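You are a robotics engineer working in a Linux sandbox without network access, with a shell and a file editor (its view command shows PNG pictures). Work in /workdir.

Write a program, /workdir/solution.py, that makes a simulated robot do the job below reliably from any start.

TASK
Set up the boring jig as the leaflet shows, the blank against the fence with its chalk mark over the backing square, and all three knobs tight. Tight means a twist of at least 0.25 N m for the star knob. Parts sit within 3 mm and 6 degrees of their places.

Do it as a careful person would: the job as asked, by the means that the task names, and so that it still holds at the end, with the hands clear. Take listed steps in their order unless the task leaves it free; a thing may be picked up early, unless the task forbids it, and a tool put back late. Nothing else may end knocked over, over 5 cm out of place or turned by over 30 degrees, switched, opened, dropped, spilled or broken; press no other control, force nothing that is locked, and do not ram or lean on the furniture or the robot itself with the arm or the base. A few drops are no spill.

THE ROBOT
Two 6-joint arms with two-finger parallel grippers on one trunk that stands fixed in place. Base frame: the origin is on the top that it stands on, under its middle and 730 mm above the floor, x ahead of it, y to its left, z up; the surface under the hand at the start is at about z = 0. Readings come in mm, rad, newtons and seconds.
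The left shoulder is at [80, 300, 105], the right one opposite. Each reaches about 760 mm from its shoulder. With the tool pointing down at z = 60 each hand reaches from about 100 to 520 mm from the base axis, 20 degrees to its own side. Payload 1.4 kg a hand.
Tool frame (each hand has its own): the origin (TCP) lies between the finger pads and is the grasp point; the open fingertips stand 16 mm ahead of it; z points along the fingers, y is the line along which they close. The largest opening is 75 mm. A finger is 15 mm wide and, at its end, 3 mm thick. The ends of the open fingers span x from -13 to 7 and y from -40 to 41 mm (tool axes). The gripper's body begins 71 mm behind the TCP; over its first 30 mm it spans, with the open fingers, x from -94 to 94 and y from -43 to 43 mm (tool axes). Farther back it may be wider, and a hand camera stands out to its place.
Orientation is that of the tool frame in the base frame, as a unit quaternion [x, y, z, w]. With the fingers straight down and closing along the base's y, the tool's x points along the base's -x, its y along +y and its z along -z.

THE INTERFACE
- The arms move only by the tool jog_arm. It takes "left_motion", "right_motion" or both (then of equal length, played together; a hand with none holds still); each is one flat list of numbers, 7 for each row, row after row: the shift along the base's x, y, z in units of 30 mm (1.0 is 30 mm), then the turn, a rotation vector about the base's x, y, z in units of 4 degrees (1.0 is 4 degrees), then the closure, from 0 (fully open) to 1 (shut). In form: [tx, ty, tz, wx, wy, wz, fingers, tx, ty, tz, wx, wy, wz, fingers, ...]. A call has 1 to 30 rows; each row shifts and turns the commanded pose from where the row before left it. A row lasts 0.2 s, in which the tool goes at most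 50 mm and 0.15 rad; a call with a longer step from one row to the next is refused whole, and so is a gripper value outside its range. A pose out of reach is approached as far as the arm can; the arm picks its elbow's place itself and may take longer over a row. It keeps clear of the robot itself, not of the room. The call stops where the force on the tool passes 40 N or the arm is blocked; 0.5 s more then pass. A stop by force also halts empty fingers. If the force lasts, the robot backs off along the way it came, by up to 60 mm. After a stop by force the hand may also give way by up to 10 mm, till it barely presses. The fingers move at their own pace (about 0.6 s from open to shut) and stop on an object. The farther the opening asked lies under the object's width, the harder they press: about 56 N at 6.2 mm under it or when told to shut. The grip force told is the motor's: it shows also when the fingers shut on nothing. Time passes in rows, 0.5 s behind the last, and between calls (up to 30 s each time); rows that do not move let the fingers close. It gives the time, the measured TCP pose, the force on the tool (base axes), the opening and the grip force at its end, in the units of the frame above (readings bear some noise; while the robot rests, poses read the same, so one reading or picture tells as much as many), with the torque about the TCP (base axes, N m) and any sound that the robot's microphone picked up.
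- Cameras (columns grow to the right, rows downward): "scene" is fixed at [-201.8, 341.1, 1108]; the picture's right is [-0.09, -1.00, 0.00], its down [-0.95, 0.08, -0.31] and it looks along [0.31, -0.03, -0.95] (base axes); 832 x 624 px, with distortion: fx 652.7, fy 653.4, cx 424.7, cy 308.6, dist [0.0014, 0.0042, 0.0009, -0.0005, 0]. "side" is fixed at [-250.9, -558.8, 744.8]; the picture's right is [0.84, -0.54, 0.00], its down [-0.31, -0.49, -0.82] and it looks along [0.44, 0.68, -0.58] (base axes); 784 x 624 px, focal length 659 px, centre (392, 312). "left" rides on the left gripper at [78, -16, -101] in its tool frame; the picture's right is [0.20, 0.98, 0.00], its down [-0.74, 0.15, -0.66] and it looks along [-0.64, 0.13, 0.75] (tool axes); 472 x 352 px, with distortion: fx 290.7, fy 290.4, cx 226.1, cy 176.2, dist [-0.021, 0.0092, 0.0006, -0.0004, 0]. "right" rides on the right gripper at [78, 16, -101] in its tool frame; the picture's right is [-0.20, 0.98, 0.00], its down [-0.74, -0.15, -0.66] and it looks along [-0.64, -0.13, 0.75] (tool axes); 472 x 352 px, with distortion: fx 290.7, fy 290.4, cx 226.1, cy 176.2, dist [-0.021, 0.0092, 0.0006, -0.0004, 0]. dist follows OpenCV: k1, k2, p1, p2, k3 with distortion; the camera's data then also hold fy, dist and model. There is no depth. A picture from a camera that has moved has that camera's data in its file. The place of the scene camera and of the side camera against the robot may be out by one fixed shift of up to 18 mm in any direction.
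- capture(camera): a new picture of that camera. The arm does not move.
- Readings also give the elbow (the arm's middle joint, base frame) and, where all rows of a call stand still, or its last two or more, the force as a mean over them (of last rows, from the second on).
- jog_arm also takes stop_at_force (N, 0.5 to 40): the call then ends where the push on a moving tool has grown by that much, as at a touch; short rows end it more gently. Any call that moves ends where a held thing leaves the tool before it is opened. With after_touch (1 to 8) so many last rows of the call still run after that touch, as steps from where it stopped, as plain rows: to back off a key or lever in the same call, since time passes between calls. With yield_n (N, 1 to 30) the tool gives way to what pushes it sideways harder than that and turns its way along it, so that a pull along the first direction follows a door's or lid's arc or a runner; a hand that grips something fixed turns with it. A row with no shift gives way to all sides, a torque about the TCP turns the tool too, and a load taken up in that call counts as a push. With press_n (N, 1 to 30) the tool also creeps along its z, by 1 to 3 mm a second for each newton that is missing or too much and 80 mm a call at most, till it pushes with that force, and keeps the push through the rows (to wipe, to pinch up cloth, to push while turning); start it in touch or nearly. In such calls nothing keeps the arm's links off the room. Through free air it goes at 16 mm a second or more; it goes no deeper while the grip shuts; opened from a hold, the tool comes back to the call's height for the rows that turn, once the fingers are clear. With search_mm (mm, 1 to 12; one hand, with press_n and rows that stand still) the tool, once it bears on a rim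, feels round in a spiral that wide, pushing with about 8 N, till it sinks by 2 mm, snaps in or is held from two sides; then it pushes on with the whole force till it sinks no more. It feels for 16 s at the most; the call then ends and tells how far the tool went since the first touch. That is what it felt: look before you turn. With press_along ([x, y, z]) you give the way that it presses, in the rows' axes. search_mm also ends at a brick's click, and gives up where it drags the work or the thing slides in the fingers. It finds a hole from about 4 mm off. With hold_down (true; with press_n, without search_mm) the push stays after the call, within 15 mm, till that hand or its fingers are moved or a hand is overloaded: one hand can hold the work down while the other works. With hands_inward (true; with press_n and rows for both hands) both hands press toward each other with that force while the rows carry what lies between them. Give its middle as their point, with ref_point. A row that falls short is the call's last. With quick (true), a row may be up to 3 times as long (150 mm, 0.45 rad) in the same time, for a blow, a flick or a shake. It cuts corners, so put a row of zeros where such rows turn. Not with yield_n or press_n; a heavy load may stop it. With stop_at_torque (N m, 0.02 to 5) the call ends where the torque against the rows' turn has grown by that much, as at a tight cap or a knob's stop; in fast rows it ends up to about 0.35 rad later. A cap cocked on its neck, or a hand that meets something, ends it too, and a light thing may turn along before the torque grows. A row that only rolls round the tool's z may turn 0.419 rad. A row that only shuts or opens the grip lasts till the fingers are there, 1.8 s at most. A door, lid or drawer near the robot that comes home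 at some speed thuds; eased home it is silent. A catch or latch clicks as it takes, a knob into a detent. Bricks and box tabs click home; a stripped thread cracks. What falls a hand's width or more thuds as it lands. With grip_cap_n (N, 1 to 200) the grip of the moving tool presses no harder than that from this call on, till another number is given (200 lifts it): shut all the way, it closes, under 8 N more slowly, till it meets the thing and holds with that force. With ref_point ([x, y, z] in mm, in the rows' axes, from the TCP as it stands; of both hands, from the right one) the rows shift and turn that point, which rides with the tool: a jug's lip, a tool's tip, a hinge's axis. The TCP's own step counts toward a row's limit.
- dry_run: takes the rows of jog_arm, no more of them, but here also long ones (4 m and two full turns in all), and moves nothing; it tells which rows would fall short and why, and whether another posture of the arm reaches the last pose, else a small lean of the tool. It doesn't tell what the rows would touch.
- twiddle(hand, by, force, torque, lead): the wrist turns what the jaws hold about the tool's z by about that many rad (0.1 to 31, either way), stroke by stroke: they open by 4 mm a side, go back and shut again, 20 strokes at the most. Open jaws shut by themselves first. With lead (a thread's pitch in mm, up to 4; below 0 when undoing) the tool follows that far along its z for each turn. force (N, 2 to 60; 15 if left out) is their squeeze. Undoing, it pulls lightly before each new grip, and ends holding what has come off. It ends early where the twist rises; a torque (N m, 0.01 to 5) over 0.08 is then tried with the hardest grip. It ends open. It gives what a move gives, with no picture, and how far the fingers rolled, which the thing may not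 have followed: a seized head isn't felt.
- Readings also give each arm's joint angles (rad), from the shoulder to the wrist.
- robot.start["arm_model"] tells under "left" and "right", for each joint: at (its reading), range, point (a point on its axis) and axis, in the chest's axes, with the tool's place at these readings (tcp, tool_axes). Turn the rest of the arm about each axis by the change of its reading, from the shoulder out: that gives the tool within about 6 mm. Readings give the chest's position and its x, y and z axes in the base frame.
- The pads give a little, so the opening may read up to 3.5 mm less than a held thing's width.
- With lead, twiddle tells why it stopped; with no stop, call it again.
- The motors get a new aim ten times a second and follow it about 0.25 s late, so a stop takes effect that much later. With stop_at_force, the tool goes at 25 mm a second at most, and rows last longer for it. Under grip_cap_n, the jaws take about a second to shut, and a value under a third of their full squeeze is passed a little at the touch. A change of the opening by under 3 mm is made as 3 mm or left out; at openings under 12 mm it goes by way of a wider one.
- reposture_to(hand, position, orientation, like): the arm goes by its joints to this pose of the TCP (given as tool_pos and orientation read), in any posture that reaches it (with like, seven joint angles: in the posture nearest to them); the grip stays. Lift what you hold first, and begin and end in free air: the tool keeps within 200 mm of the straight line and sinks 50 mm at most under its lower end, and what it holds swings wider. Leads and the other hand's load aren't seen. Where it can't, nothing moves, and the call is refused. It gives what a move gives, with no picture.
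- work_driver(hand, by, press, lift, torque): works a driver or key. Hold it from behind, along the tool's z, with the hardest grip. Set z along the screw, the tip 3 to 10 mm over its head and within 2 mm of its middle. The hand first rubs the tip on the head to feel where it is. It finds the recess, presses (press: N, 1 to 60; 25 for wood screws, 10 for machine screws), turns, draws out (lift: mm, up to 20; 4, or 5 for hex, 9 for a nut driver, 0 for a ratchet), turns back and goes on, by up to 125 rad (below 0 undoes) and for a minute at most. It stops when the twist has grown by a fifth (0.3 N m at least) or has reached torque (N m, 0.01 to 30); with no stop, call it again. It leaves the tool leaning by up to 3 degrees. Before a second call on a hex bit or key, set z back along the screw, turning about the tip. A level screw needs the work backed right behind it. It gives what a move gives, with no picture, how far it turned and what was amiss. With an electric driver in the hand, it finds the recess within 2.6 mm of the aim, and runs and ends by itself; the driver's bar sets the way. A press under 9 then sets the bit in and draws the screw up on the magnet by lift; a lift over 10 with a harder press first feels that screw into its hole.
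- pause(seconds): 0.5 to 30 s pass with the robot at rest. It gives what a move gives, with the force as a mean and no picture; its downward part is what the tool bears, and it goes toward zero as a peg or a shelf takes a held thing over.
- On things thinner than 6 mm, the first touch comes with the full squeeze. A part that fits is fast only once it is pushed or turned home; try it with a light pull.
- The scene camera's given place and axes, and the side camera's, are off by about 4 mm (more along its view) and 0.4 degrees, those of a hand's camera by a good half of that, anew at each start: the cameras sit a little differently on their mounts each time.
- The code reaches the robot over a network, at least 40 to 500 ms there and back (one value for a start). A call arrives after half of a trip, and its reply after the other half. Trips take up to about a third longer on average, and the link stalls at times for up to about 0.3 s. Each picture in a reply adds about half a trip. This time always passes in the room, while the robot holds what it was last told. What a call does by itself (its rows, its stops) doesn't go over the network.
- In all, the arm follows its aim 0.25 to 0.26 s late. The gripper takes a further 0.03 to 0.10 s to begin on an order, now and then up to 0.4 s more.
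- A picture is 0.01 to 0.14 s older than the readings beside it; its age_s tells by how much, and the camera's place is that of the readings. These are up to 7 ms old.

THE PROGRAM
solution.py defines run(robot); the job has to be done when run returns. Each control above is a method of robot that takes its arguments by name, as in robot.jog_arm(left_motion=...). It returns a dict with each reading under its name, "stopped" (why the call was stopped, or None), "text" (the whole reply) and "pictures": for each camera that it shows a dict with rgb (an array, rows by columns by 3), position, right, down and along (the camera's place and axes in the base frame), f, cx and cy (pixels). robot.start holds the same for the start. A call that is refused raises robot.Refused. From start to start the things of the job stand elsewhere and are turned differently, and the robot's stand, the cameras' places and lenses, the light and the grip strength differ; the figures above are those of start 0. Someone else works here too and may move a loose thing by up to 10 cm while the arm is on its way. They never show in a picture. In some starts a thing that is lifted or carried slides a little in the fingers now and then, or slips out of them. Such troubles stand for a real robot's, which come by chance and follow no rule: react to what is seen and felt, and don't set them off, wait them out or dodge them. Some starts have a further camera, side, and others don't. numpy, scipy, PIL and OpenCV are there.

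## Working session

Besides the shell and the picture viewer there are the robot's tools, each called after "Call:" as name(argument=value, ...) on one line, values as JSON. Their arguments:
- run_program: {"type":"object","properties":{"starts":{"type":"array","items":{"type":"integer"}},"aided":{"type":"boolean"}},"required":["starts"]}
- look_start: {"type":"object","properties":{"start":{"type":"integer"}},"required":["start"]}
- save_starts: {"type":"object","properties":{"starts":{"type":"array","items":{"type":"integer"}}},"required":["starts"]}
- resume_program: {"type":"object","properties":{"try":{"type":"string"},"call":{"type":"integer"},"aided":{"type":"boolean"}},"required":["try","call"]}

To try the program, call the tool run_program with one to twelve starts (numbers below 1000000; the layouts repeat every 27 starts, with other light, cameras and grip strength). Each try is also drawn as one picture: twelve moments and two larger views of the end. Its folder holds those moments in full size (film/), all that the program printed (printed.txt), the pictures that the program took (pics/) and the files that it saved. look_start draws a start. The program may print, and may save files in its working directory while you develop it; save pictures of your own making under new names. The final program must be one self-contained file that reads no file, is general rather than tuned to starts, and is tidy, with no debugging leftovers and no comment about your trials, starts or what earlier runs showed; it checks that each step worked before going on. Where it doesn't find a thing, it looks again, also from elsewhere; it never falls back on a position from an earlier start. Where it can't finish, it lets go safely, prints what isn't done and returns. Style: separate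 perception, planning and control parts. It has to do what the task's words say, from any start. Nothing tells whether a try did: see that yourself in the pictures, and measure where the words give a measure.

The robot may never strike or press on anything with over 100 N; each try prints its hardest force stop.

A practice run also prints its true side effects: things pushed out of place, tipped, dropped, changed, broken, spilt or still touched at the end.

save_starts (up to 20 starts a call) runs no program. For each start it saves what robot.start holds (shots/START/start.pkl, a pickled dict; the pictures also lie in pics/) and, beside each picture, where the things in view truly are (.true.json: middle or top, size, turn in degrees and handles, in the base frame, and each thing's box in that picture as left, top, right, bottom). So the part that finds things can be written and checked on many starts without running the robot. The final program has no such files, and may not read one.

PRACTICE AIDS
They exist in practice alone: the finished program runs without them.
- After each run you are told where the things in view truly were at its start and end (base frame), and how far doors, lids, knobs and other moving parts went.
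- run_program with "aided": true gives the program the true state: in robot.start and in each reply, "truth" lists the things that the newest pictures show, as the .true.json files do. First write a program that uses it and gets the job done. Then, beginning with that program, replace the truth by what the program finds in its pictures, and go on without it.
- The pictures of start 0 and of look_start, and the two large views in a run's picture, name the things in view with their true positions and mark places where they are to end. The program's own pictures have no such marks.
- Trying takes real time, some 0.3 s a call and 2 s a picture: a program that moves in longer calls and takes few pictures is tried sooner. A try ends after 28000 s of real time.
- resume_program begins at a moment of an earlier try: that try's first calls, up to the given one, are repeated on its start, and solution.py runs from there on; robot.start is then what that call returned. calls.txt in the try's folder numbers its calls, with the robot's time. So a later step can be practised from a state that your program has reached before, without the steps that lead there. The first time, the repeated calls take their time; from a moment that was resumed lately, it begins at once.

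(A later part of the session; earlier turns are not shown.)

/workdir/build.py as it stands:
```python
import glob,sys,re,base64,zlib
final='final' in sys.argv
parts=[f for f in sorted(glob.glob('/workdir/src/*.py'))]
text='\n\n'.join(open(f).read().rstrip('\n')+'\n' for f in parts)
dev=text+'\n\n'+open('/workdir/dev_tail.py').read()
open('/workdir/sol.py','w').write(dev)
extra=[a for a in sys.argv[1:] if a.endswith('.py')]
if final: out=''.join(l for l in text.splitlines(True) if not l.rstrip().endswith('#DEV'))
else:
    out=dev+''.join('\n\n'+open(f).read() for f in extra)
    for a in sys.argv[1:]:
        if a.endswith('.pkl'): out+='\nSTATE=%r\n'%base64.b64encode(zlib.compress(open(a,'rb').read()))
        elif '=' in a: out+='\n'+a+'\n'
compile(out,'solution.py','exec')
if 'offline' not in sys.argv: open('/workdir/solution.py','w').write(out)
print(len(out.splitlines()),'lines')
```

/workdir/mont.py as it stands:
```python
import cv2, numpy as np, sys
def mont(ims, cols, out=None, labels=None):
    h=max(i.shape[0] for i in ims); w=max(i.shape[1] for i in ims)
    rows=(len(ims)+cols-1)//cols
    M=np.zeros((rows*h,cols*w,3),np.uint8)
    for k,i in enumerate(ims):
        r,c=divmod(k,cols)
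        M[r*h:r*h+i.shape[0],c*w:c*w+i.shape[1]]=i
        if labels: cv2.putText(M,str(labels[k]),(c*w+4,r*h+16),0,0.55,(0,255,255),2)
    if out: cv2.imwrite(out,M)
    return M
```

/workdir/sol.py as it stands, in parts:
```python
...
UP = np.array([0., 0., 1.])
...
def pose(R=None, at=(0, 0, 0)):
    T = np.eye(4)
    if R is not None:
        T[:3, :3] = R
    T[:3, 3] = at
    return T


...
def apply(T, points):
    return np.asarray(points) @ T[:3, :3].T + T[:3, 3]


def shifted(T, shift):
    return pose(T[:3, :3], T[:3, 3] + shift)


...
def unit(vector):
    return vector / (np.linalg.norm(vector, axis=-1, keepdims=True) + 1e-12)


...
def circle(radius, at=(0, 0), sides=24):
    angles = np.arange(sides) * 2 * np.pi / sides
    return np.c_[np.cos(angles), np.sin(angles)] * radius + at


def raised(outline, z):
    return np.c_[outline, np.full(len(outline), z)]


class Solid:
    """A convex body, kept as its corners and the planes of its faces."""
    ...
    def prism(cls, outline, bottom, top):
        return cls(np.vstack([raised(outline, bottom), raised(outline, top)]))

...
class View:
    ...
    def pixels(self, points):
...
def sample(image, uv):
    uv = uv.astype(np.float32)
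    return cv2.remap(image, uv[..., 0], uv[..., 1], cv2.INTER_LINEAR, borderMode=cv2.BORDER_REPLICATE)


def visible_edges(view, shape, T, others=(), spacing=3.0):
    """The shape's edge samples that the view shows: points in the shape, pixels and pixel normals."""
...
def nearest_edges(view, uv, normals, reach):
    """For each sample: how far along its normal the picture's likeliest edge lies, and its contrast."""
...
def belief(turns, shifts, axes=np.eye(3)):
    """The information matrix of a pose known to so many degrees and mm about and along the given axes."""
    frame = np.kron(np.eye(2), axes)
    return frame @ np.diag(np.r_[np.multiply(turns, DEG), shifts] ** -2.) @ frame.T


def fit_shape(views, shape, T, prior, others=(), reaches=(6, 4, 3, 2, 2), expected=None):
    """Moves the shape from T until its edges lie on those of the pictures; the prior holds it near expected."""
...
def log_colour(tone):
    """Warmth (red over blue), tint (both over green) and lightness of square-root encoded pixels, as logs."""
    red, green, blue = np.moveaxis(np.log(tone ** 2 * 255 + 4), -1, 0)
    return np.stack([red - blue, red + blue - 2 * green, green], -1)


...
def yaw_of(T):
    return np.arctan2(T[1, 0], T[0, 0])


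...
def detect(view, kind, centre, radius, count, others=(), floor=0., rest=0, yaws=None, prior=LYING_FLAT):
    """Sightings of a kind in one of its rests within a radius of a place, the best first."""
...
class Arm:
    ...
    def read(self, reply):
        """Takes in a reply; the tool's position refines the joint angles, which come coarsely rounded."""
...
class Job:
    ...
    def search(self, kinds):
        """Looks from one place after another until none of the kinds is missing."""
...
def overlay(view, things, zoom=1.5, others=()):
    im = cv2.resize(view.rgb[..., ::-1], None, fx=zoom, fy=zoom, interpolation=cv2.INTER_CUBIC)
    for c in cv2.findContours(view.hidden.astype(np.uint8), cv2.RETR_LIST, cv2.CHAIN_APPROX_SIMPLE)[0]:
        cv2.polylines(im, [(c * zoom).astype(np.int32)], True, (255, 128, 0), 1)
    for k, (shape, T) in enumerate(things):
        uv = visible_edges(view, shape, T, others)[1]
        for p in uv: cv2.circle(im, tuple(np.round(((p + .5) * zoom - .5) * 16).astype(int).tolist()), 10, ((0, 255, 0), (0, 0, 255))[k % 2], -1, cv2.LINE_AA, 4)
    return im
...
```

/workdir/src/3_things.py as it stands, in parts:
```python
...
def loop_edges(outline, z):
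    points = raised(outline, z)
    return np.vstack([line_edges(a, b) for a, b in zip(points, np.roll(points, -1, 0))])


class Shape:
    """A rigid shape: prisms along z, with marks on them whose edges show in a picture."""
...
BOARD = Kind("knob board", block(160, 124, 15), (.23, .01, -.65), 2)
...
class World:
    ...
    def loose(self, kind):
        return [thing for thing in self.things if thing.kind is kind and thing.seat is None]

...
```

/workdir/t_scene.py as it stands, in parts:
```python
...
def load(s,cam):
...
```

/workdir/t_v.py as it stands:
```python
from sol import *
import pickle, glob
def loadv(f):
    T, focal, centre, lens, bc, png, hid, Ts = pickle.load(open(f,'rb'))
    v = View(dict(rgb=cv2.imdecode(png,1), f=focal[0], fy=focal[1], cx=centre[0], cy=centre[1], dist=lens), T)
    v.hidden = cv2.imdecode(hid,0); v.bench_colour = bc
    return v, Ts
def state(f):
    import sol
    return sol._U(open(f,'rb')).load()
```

View /workdir/v/a.png

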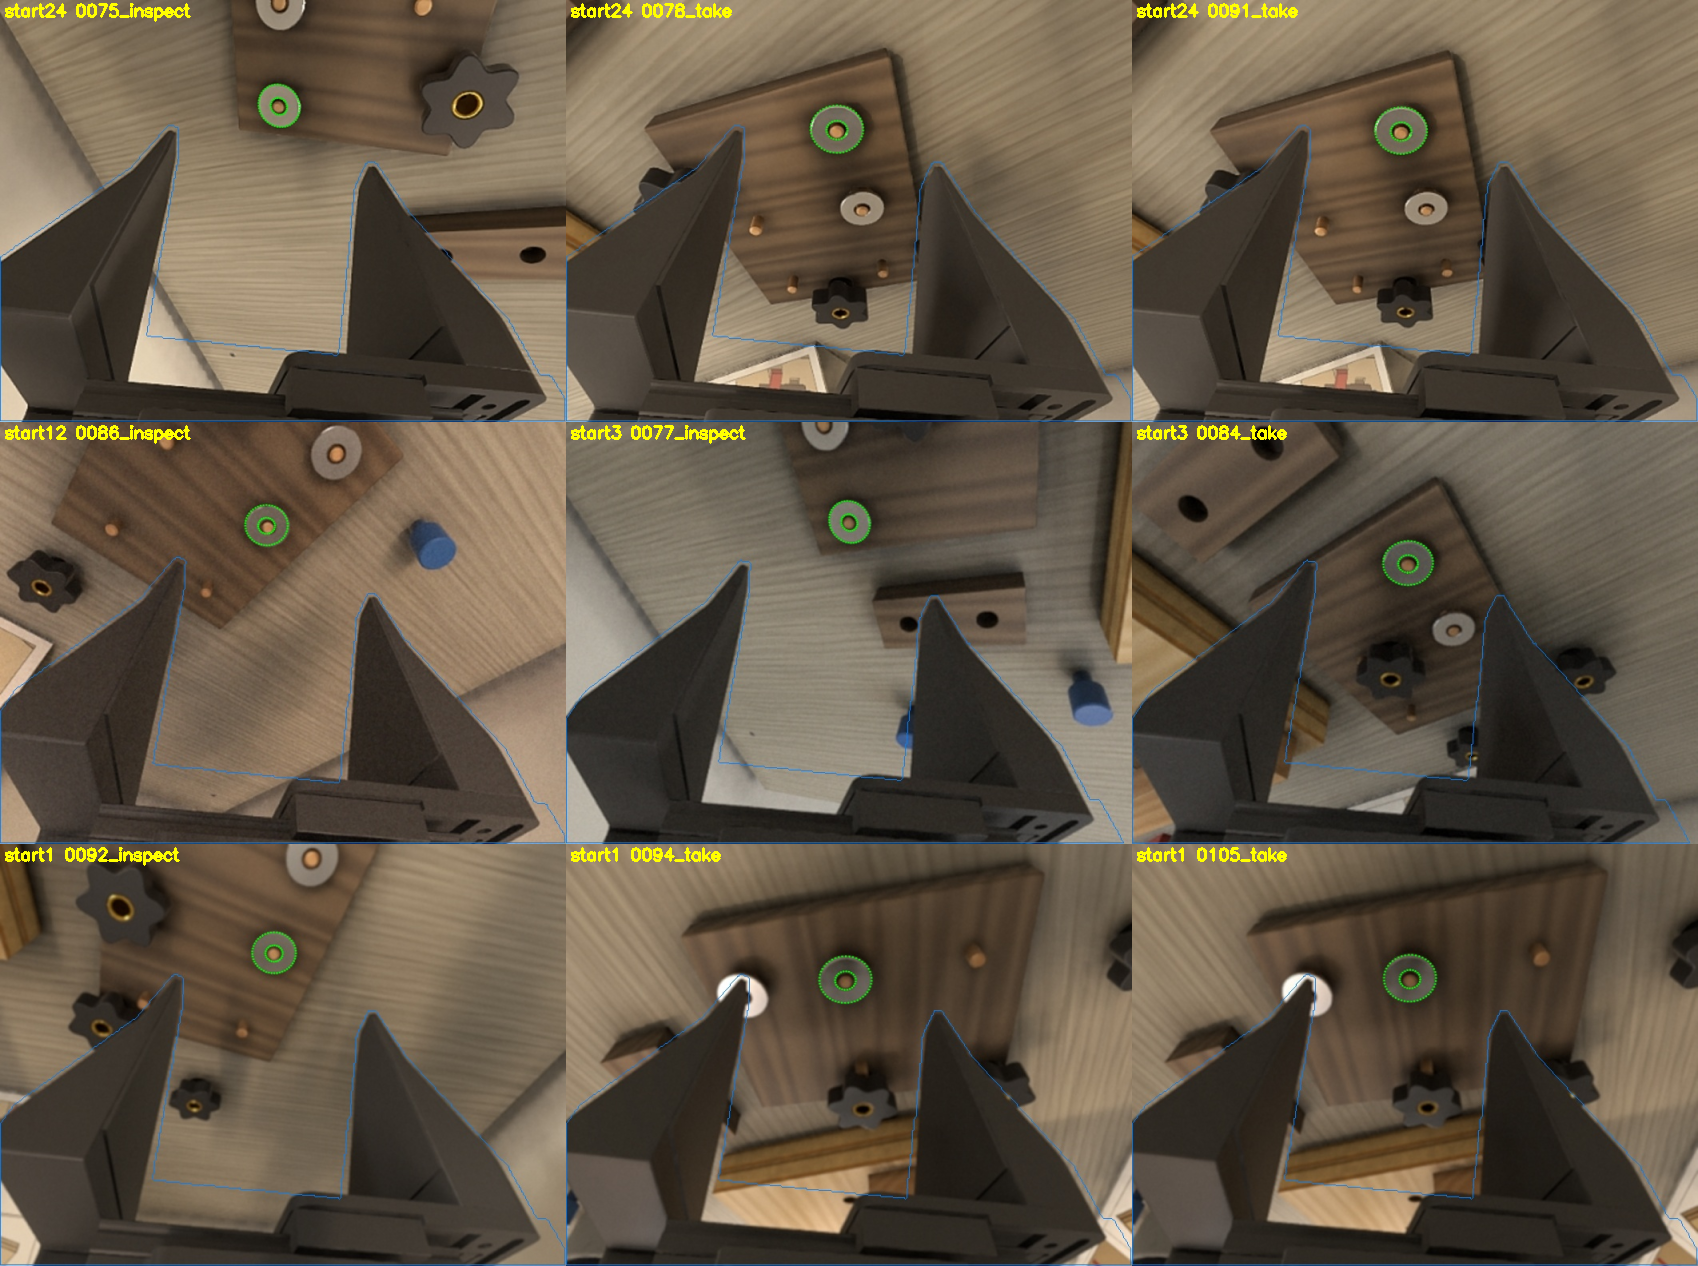

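```bash
cd /workdir; cat > t_w.py <<'E'
from t_v import *
import re
def board_fit(v, T0):
    best=None
    for s in detect(v, BOARD, T0[:3,3], 25, 1, yaws=(yaw_of(T0)-.1,yaw_of(T0)+.1)):
        for dz in (0,-4,4):
            f=fit_shape([v],BOARD.shape,shifted(s.T,UP*dz),belief((1,1,10),(20,20,10)),(),(8,6,4,3,2,2))
            if best is None or f.support>best.support: best=f
    return best
for s in (24,12,3,1,8,9,11,25):
    r='runs/021_start%d/'%s
    L=open(r+'log.txt').read(); n0=int(re.search(r'(\d+)/\d+ STEP left washer',L).group(1))
    st=state(r+'state_%04d.pkl'%n0); B=st['hands'].world.loose(BOARD)[0].T
    for f in sorted(glob.glob(r+'v_*')):
        n=int(f.split('v_')[1][:4])
        if n<=n0 or not('take' in f or 'inspect' in f): continue
        v,Ts=loadv(f); b=board_fit(v,B)
        if b is None: print(s,n,'no board'); continue
        W=Ts[0]; uv=v.pixels(W[None,:3,3]+UP*1.5)[0]
        ray=unit(W[:3,3]+UP*1.5-v.eye); nz=b.T[:3,2]; t=((b.T[:3,3]+nz*18.5-v.eye)@nz)/(ray@nz)
        C=pose(b.T[:3,:3],v.eye+ray*t)
        out=[]
        for r0 in (11.8,4.7):
            sh=Shape([], [loop_edges(circle(r0,sides=72),0)],[Solid.prism(circle(1),-1,-.5)])
            p,u,nn=visible_edges(v,sh,C,(),1); o,c=nearest_edges(v,u,nn,2)
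            cen=v.pixels(C[None,:3,3])[0]; sg=np.sign(((u-cen)*nn).sum(1)); rad=np.linalg.norm(u-cen,axis=1)
            out.append(r0*(1+np.median(o*sg/rad)))
        print(s,n,f.split('_')[-1][:4],'board sup %.2f n %d dz %.1f tilt'%(b.support,b.count,b.T[2,3]-7.5),np.degrees(b.T[:2,2]),'washer z by board %.1f fit %.1f'%(C[2,3]-1.5,W[2,3]),'radii',np.array(out),'dist %.0f'%t)
E
python3 build.py offline; python3 t_w.py
```

```text
2274 lines
24 75 insp board sup 0.19 n 186 dz 0.2 tilt [-0.25  0.58] washer z by board 24.1 fit 28.2 radii [12.17  4.63] dist 203
24 78 take board sup 0.47 n 377 dz 3.8 tilt [1.49 1.71] washer z by board 28.2 fit 29.2 radii [11.9   4.23] dist 161
24 89 insp board sup 0.68 n 197 dz -1.1 tilt [-0.06 -0.22] washer z by board 23.5 fit 28.2 radii [12.18  4.52] dist 205
24 91 take board sup 0.71 n 200 dz -0.5 tilt [ 0.22 -0.11] washer z by board 24.3 fit 29.0 radii [12.17  4.29] dist 168
24 100 insp board sup 0.52 n 201 dz 4.2 tilt [-0.02 -0.25] washer z by board 28.9 fit 28.2 radii [11.79  4.35] dist 196
24 102 take board sup 0.71 n 196 dz 0.0 tilt [ 0.17 -0.08] washer z by board 24.7 fit 29.3 radii [12.2   4.38] dist 166
24 113 insp board sup 0.52 n 201 dz 4.6 tilt [ 0.02 -0.39] washer z by board 29.4 fit 25.2 radii [11.85  4.43] dist 196
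24 115 take board sup 0.51 n 379 dz 5.3 tilt [0.88 0.09] washer z by board 30.4 fit 27.4 radii [11.7   4.23] dist 157
12 86 insp board sup 0.65 n 256 dz 0.6 tilt [ 0.62 -0.49] washer z by board 25.4 fit 24.6 radii [12.04  4.06] dist 200
12 88 insp board sup 0.50 n 173 dz 0.5 tilt [-0.49  0.76] washer z by board 24.1 fit 24.5 radii [12.09  4.05] dist 201
12 93 insp board sup 0.64 n 246 dz 0.7 tilt [ 0.42 -0.37] washer z by board 25.4 fit 24.5 radii [11.97  4.53] dist 198
12 95 insp board sup 0.62 n 177 dz -0.2 tilt [ 0.33 -0.52] washer z by board 24.9 fit 24.6 radii [11.25  4.76] dist 198
3 77 insp board sup 0.20 n 178 dz -0.0 tilt [-0.44 -0.06] washer z by board 24.1 fit 27.5 radii [12.08  4.5 ] dist 205
3 80 insp board sup 0.44 n 491 dz 0.9 tilt [0.56 0.8 ] washer z by board 25.5 fit 27.6 radii [11.97  4.25] dist 165
3 80 take board sup 0.44 n 491 dz 0.9 tilt [0.56 0.8 ] washer z by board 25.5 fit 27.5 radii [12.19  4.52] dist 166
3 82 insp board sup 0.42 n 226 dz -3.0 tilt [-2.02 -0.36] washer z by board 19.8 fit 27.1 radii [12.2  4.5] dist 205
3 84 take board sup 0.46 n 226 dz 1.4 tilt [0.51 0.66] washer z by board 26.0 fit 27.7 radii [11.96  4.15] dist 169
3 94 insp board sup 0.52 n 226 dz -3.2 tilt [ 0.29 -0.11] washer z by board 21.6 fit 27.1 radii [12.23  4.53] dist 204
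3 96 take board sup 0.46 n 235 dz 1.6 tilt [0.78 0.7 ] washer z by board 26.4 fit 27.4 radii [11.86  4.09] dist 167
3 105 insp board sup 0.43 n 227 dz 3.8 tilt [ 0.59 -0.13] washer z by board 28.9 fit 15.8 radii [11.57  4.48] dist 196
3 107 insp board sup 0.45 n 416 dz 0.6 tilt [0.87 0.81] washer z by board 25.5 fit 17.2 radii [11.69  4.48] dist 155
3 107 take board sup 0.45 n 416 dz 0.6 tilt [0.87 0.81] washer z by board 25.5 fit 16.2 radii [11.91  4.66] dist 155
1 92 insp board sup 0.36 n 236 dz -1.9 tilt [ 0.5  -0.17] washer z by board 22.7 fit 26.8 radii [12.09  4.62] dist 200
1 94 take board sup 0.26 n 452 dz -2.3 tilt [0.81 0.68] washer z by board 21.9 fit 28.1 radii [12.31  4.48] dist 167
1 103 insp board sup 0.61 n 235 dz 3.3 tilt [-0.11 -0.61] washer z by board 28.1 fit 27.5 radii [11.82  4.4 ] dist 197
1 105 take board sup 0.24 n 450 dz -0.8 tilt [2.19 1.01] washer z by board 23.4 fit 28.3 radii [12.13  4.43] dist 166
1 114 insp board sup 0.60 n 236 dz 3.3 tilt [ 0.11 -0.54] washer z by board 28.1 fit 28.3 radii [12.    4.99] dist 199
1 116 insp board sup 0.53 n 225 dz 3.2 tilt [ 0.41 -0.49] washer z by board 28.3 fit 28.2 radii [11.87  4.18] dist 195
1 118 take board sup 0.49 n 424 dz 3.1 tilt [ 0.59 -0.19] washer z by board 28.2 fit 29.2 radii [11.94  4.2 ] dist 162
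8 108 insp board sup 0.58 n 235 dz -3.8 tilt [-0.19 -0.55] washer z by board 21.0 fit 25.8 radii [12.1   4.54] dist 203
8 110 take board sup 0.25 n 418 dz 0.6 tilt [-0.96  2.02] washer z by board 24.0 fit 27.5 radii [12.02  4.29] dist 169
8 120 insp board sup 0.59 n 207 dz 0.3 tilt [1.64 0.68] washer z by board 24.8 fit 27.5 radii [11.71  4.56] dist 202
8 122 insp board sup 0.56 n 233 dz 0.4 tilt [0.5  1.03] washer z by board 24.5 fit 24.9 radii [12.02  4.6 ] dist 222
8 124 take board sup 0.29 n 419 dz 1.0 tilt [-0.15 -0.95] washer z by board 25.9 fit 26.5 radii [11.94  4.19] dist 166
8 151 insp board sup 0.57 n 235 dz -0.1 tilt [0.32 1.05] washer z by board 24.3 fit 24.6 radii [12.    4.36] dist 200
8 155 insp board sup 0.57 n 234 dz 0.5 tilt [0.36 1.22] washer z by board 25.0 fit 24.6 radii [11.98  4.36] dist 199
8 159 insp board sup 0.58 n 233 dz -0.1 tilt [0.49 0.64] washer z by board 24.7 fit 24.6 radii [12.14  4.41] dist 199
8 163 insp board sup 0.56 n 237 dz 0.3 tilt [0.52 0.92] washer z by board 25.0 fit 24.6 radii [12.05  4.41] dist 199
9 125 insp board sup 0.43 n 206 dz -2.7 tilt [-1.18 -1.06] washer z by board 21.4 fit 25.1 radii [11.95  4.52] dist 202
9 127 take board sup 0.32 n 433 dz -1.3 tilt [ 0.34 -0.14] washer z by board 23.6 fit 26.5 radii [12.11  4.16] dist 165
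9 136 insp board sup 0.53 n 227 dz 3.2 tilt [ 0.58 -0.4 ] washer z by board 28.4 fit 25.6 radii [11.62  4.38] dist 196
9 138 take board sup 0.35 n 435 dz 0.5 tilt [0.59 2.57] washer z by board 24.2 fit 26.7 radii [11.88  4.18] dist 165
9 147 insp board sup 0.54 n 228 dz 3.1 tilt [ 0.67 -0.35] washer z by board 28.4 fit 25.3 radii [11.61  4.35] dist 195
9 149 take board sup 0.34 n 431 dz -1.4 tilt [0.27 0.09] washer z by board 23.4 fit 26.9 radii [12.14  4.31] dist 165
9 158 insp board sup 0.52 n 227 dz 3.3 tilt [ 0.6  -0.43] washer z by board 28.6 fit 25.9 radii [11.65  4.31] dist 196
9 160 take board sup 0.35 n 431 dz -1.1 tilt [ 0.63 -0.33] washer z by board 24.2 fit 26.8 radii [12.05  4.14] dist 164
11 78 insp board sup 0.48 n 195 dz 0.8 tilt [-0.04  0.  ] washer z by board 25.3 fit 24.5 radii [12.11  4.07] dist 200
11 80 insp board sup 0.55 n 202 dz 0.9 tilt [0.04 0.02] washer z by board 25.4 fit 24.5 radii [12.28  4.01] dist 198
11 84 insp board sup 0.52 n 239 dz 2.1 tilt [ 1.02 -1.02] washer z by board 28.2 fit 24.5 radii [12.04  3.99] dist 194
11 86 insp board sup 0.56 n 205 dz 1.0 tilt [-0.09  0.26] washer z by board 25.4 fit 24.5 radii [12.28  4.07] dist 198
25 85 insp board sup 0.62 n 244 dz -2.3 tilt [ 0.76 -0.24] washer z by board 22.4 fit 24.6 radii [11.7  4.1] dist 203
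25 87 insp board sup 0.52 n 175 dz -1.2 tilt [-0.16 -0.46] washer z by board 23.4 fit 24.6 radii [11.73  3.92] dist 200
25 92 insp board sup 0.60 n 256 dz -2.5 tilt [ 0.85 -0.29] washer z by board 22.3 fit 24.6 radii [11.77  3.97] dist 202
25 94 insp board sup 0.51 n 176 dz -0.8 tilt [-0.22 -0.47] washer z by board 23.7 fit 24.5 radii [12.09  4.79] dist 199
```

```bash
cd /workdir; python3 - <<'E'
import json,glob
for s in (24,3,1):
    d=json.load(open(glob.glob('shots/%d/pics/*scene*.true.json'%s)[0]))
    items=d if isinstance(d,list) else d.get('things',d)
    for t in (items if isinstance(items,list) else items.items()):
        if any(k in str(t) for k in ('board','washer','holder')): print(s,str(t)[:260])
E
cat > t_b.py <<'E'
from t_v import *
from mont import mont
import re
ims=[]
for s,n in ((24,78),(24,91),(3,84),(1,94),(8,110),(9,127)):
    r='runs/021_start%d/'%s
    L=open(r+'log.txt').read(); n0=int(re.search(r'(\d+)/\d+ STEP left washer',L).group(1))
    B=state(r+'state_%04d.pkl'%n0)['hands'].world.loose(BOARD)[0].T
    v,Ts=loadv(glob.glob(r+'v_%04d*'%n)[0])
    T=detect(v, BOARD, B[:3,3], 25, 1, yaws=(yaw_of(B)-.1,yaw_of(B)+.1))[0].T
    ims.append(overlay(v,[(BOARD.shape,T)],2.4)[0:600,100:1000])
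mont(ims,2,'v/a.png',['']*6)
E
python3 t_b.py
```

```text
24 {'name': 'washer', 'centre': [371.0, 671.0, 25.0], 'size': [24.0, 23.0, 3.0], 'yaw': -107.0, 'tilt': 0, 'foot_top_z': [23.0, 26.0], 'box': [213, 163, 226, 175]}
24 {'name': 'washer', 'centre': [323.0, 686.0, 25.0], 'size': [24.0, 23.0, 3.0], 'yaw': -107.0, 'tilt': 0, 'foot_top_z': [23.0, 26.0], 'box': [195, 181, 208, 193]}
3 {'name': 'washer', 'centre': [333.0, 726.0, 25.0], 'size': [24.0, 23.0, 3.0], 'yaw': -92.0, 'tilt': 0, 'foot_top_z': [23.0, 26.0], 'box': [244, 190, 256, 201]}
3 {'name': 'washer', 'centre': [283.0, 728.0, 25.0], 'size': [24.0, 23.0, 3.0], 'yaw': -92.0, 'tilt': 0, 'foot_top_z': [23.0, 26.0], 'box': [227, 209, 240, 220]}
3 {'name': 'oak backboard', 'centre': [318.0, -350.0, 41.0], 'size': [300.0, 130.0, 82.0], 'yaw': -90.0, 'tilt': 0, 'foot_top_z': [0.0, 82.0], 'box': [638, 443, 812, 585]}
1 {'name': 'washer', 'centre': [343.0, 238.0, 25.0], 'size': [24.0, 23.0, 3.0], 'yaw': -99.0, 'tilt': 0, 'foot_top_z': [23.0, 26.0], 'box': [159, 324, 177, 342]}
1 {'name': 'washer', 'centre': [293.0, 246.0, 25.0], 'size': [24.0, 23.0, 3.0], 'yaw': -99.0, 'tilt': 0, 'foot_top_z': [23.0, 26.0], 'box': [161, 360, 179, 378]}
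1 {'name': 'knob board', 'centre': [345.0, 205.0, 14.0], 'size': [124.0, 160.0, 28.0], 'yaw': -99.0, 'tilt': 0, 'foot_top_z': [0.0, 28.0], 'box': [145, 269, 245, 391]}
1 {'name': 'stop holder', 'centre': [208.0, 185.0, 10.0], 'size': [90.0, 40.0, 20.0], 'yaw': -90.0, 'tilt': 0, 'foot_top_z': [0.0, 20.0], 'box': [194, 394, 269, 443]}
```

View /workdir/v/a.png

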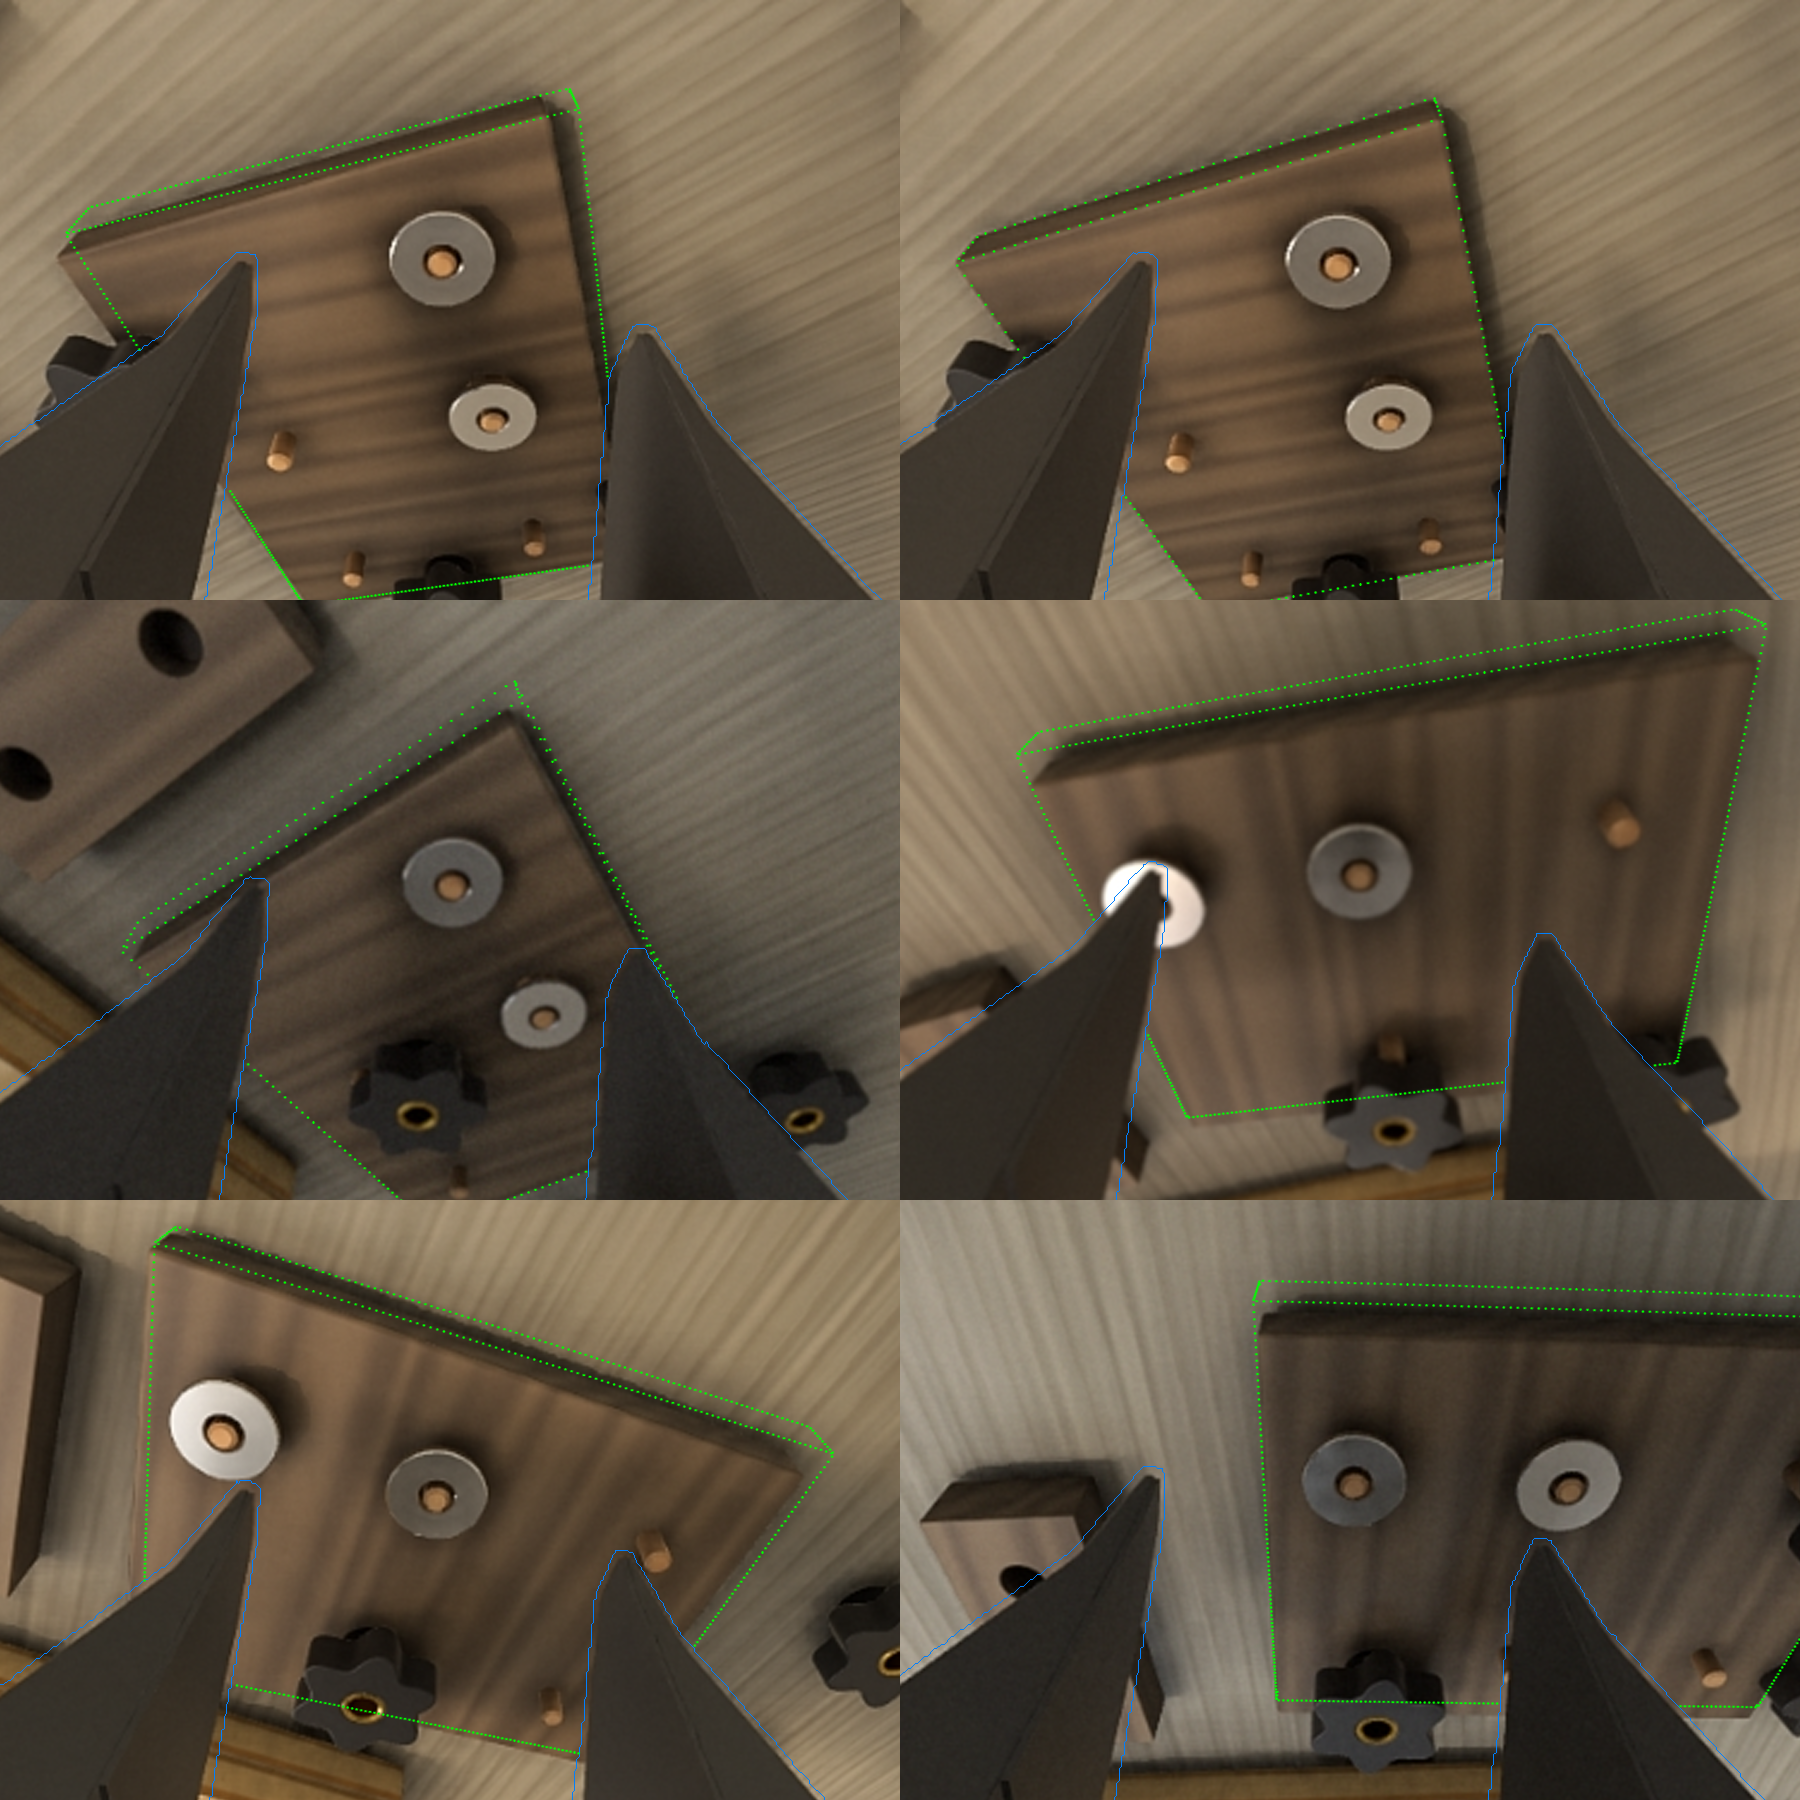

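```bash
cd /workdir
cat > t_w2.py <<'E'
from t_v import *
import re
for s in (24,12,3,1,8,9,11,25):
    r='runs/021_start%d/'%s
    L=open(r+'log.txt').read(); n0=int(re.search(r'(\d+)/\d+ STEP left washer',L).group(1))
    k=0
    for f in sorted(glob.glob(r+'v_*')):
        n=int(f.split('v_')[1][:4])
        if n<=n0 or not('take' in f or 'inspect' in f): continue
        k+=1
        if k>3: break
        v,Ts=loadv(f); W=Ts[0]
        ring=lambda r,z: np.median(log_colour(sample(v.tone,v.pixels(apply(W,raised(circle(r),z)))[:,None])[:,0]),axis=0)-v.bench_colour
        print(s,n,f.split('_')[-1][:4],'washer',ring(8,1.5),'around',ring(18,-9),'bench',v.bench_colour)
E
python3 t_w2.py
```

```text
24 75 insp washer [-0.08  0.03 -0.09] around [ 0.21  0.02 -0.82] bench [ 0.32 -0.09  5.01]
24 78 take washer [-0.12  0.06 -0.15] around [ 0.22  0.03 -0.51] bench [ 0.35 -0.09  4.83]
24 89 insp washer [-0.09  0.03  0.04] around [ 0.23  0.02 -0.6 ] bench [ 0.34 -0.09  4.95]
12 86 insp washer [-0.14  0.05 -0.27] around [ 0.18  0.04 -0.6 ] bench [ 0.39 -0.04  4.87]
12 88 insp washer [-0.14  0.05 -0.27] around [ 0.18  0.04 -0.62] bench [ 0.39 -0.04  4.86]
12 93 insp washer [-0.13  0.05 -0.3 ] around [ 0.18  0.03 -0.61] bench [ 0.39 -0.04  4.9 ]
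3 77 insp washer [-0.06  0.03 -0.13] around [ 0.2   0.01 -0.86] bench [ 0.18 -0.06  4.94]
3 80 insp washer [-0.08  0.04 -0.25] around [ 0.22  0.01 -0.61] bench [ 0.17 -0.06  4.78]
3 80 take washer [-0.08  0.03 -0.25] around [ 0.23  0.01 -0.66] bench [ 0.17 -0.06  4.78]
1 92 insp washer [-0.11  0.04 -0.04] around [ 0.2   0.03 -0.39] bench [ 0.33 -0.08  4.68]
1 94 take washer [-0.19  0.06 -0.37] around [ 0.14  0.02 -0.87] bench [ 0.35 -0.07  4.9 ]
1 103 insp washer [-0.13  0.05  0.01] around [ 0.19  0.03 -0.43] bench [ 0.35 -0.09  4.75]
8 108 insp washer [-0.13  0.06 -0.03] around [ 0.22  0.04 -0.39] bench [ 0.34 -0.11  4.72]
8 110 take washer [-0.14  0.06 -0.4 ] around [ 0.14  0.05 -0.58] bench [ 0.38 -0.11  4.85]
8 120 insp washer [-0.14  0.06 -0.01] around [ 0.2   0.04 -0.45] bench [ 0.36 -0.11  4.83]
9 125 insp washer [-0.1   0.05 -0.  ] around [ 0.2   0.03 -0.23] bench [ 0.18 -0.06  4.69]
9 127 take washer [-0.12  0.04 -0.72] around [ 0.19  0.02 -0.95] bench [ 0.16 -0.05  5.  ]
9 136 insp washer [-0.13  0.05  0.1 ] around [ 0.2   0.03 -0.3 ] bench [ 0.19 -0.07  4.69]
11 78 insp washer [-0.09  0.05 -0.3 ] around [ 0.23  0.02 -0.57] bench [ 0.29 -0.05  5.12]
11 80 insp washer [-0.1   0.05 -0.19] around [ 0.22  0.03 -0.5 ] bench [ 0.29 -0.05  4.84]
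11 84 insp washer [-0.11  0.05 -0.29] around [ 0.23  0.03 -0.56] bench [ 0.29 -0.05  4.96]
25 85 insp washer [-0.16  0.05 -0.2 ] around [ 0.16  0.03 -0.6 ] bench [ 0.31 -0.13  4.56]
25 87 insp washer [-0.17  0.05 -0.2 ] around [ 0.17  0.02 -0.58] bench [ 0.3  -0.13  4.61]
25 92 insp washer [-0.16  0.05 -0.21] around [ 0.17  0.03 -0.6 ] bench [ 0.3  -0.13  4.58]
```

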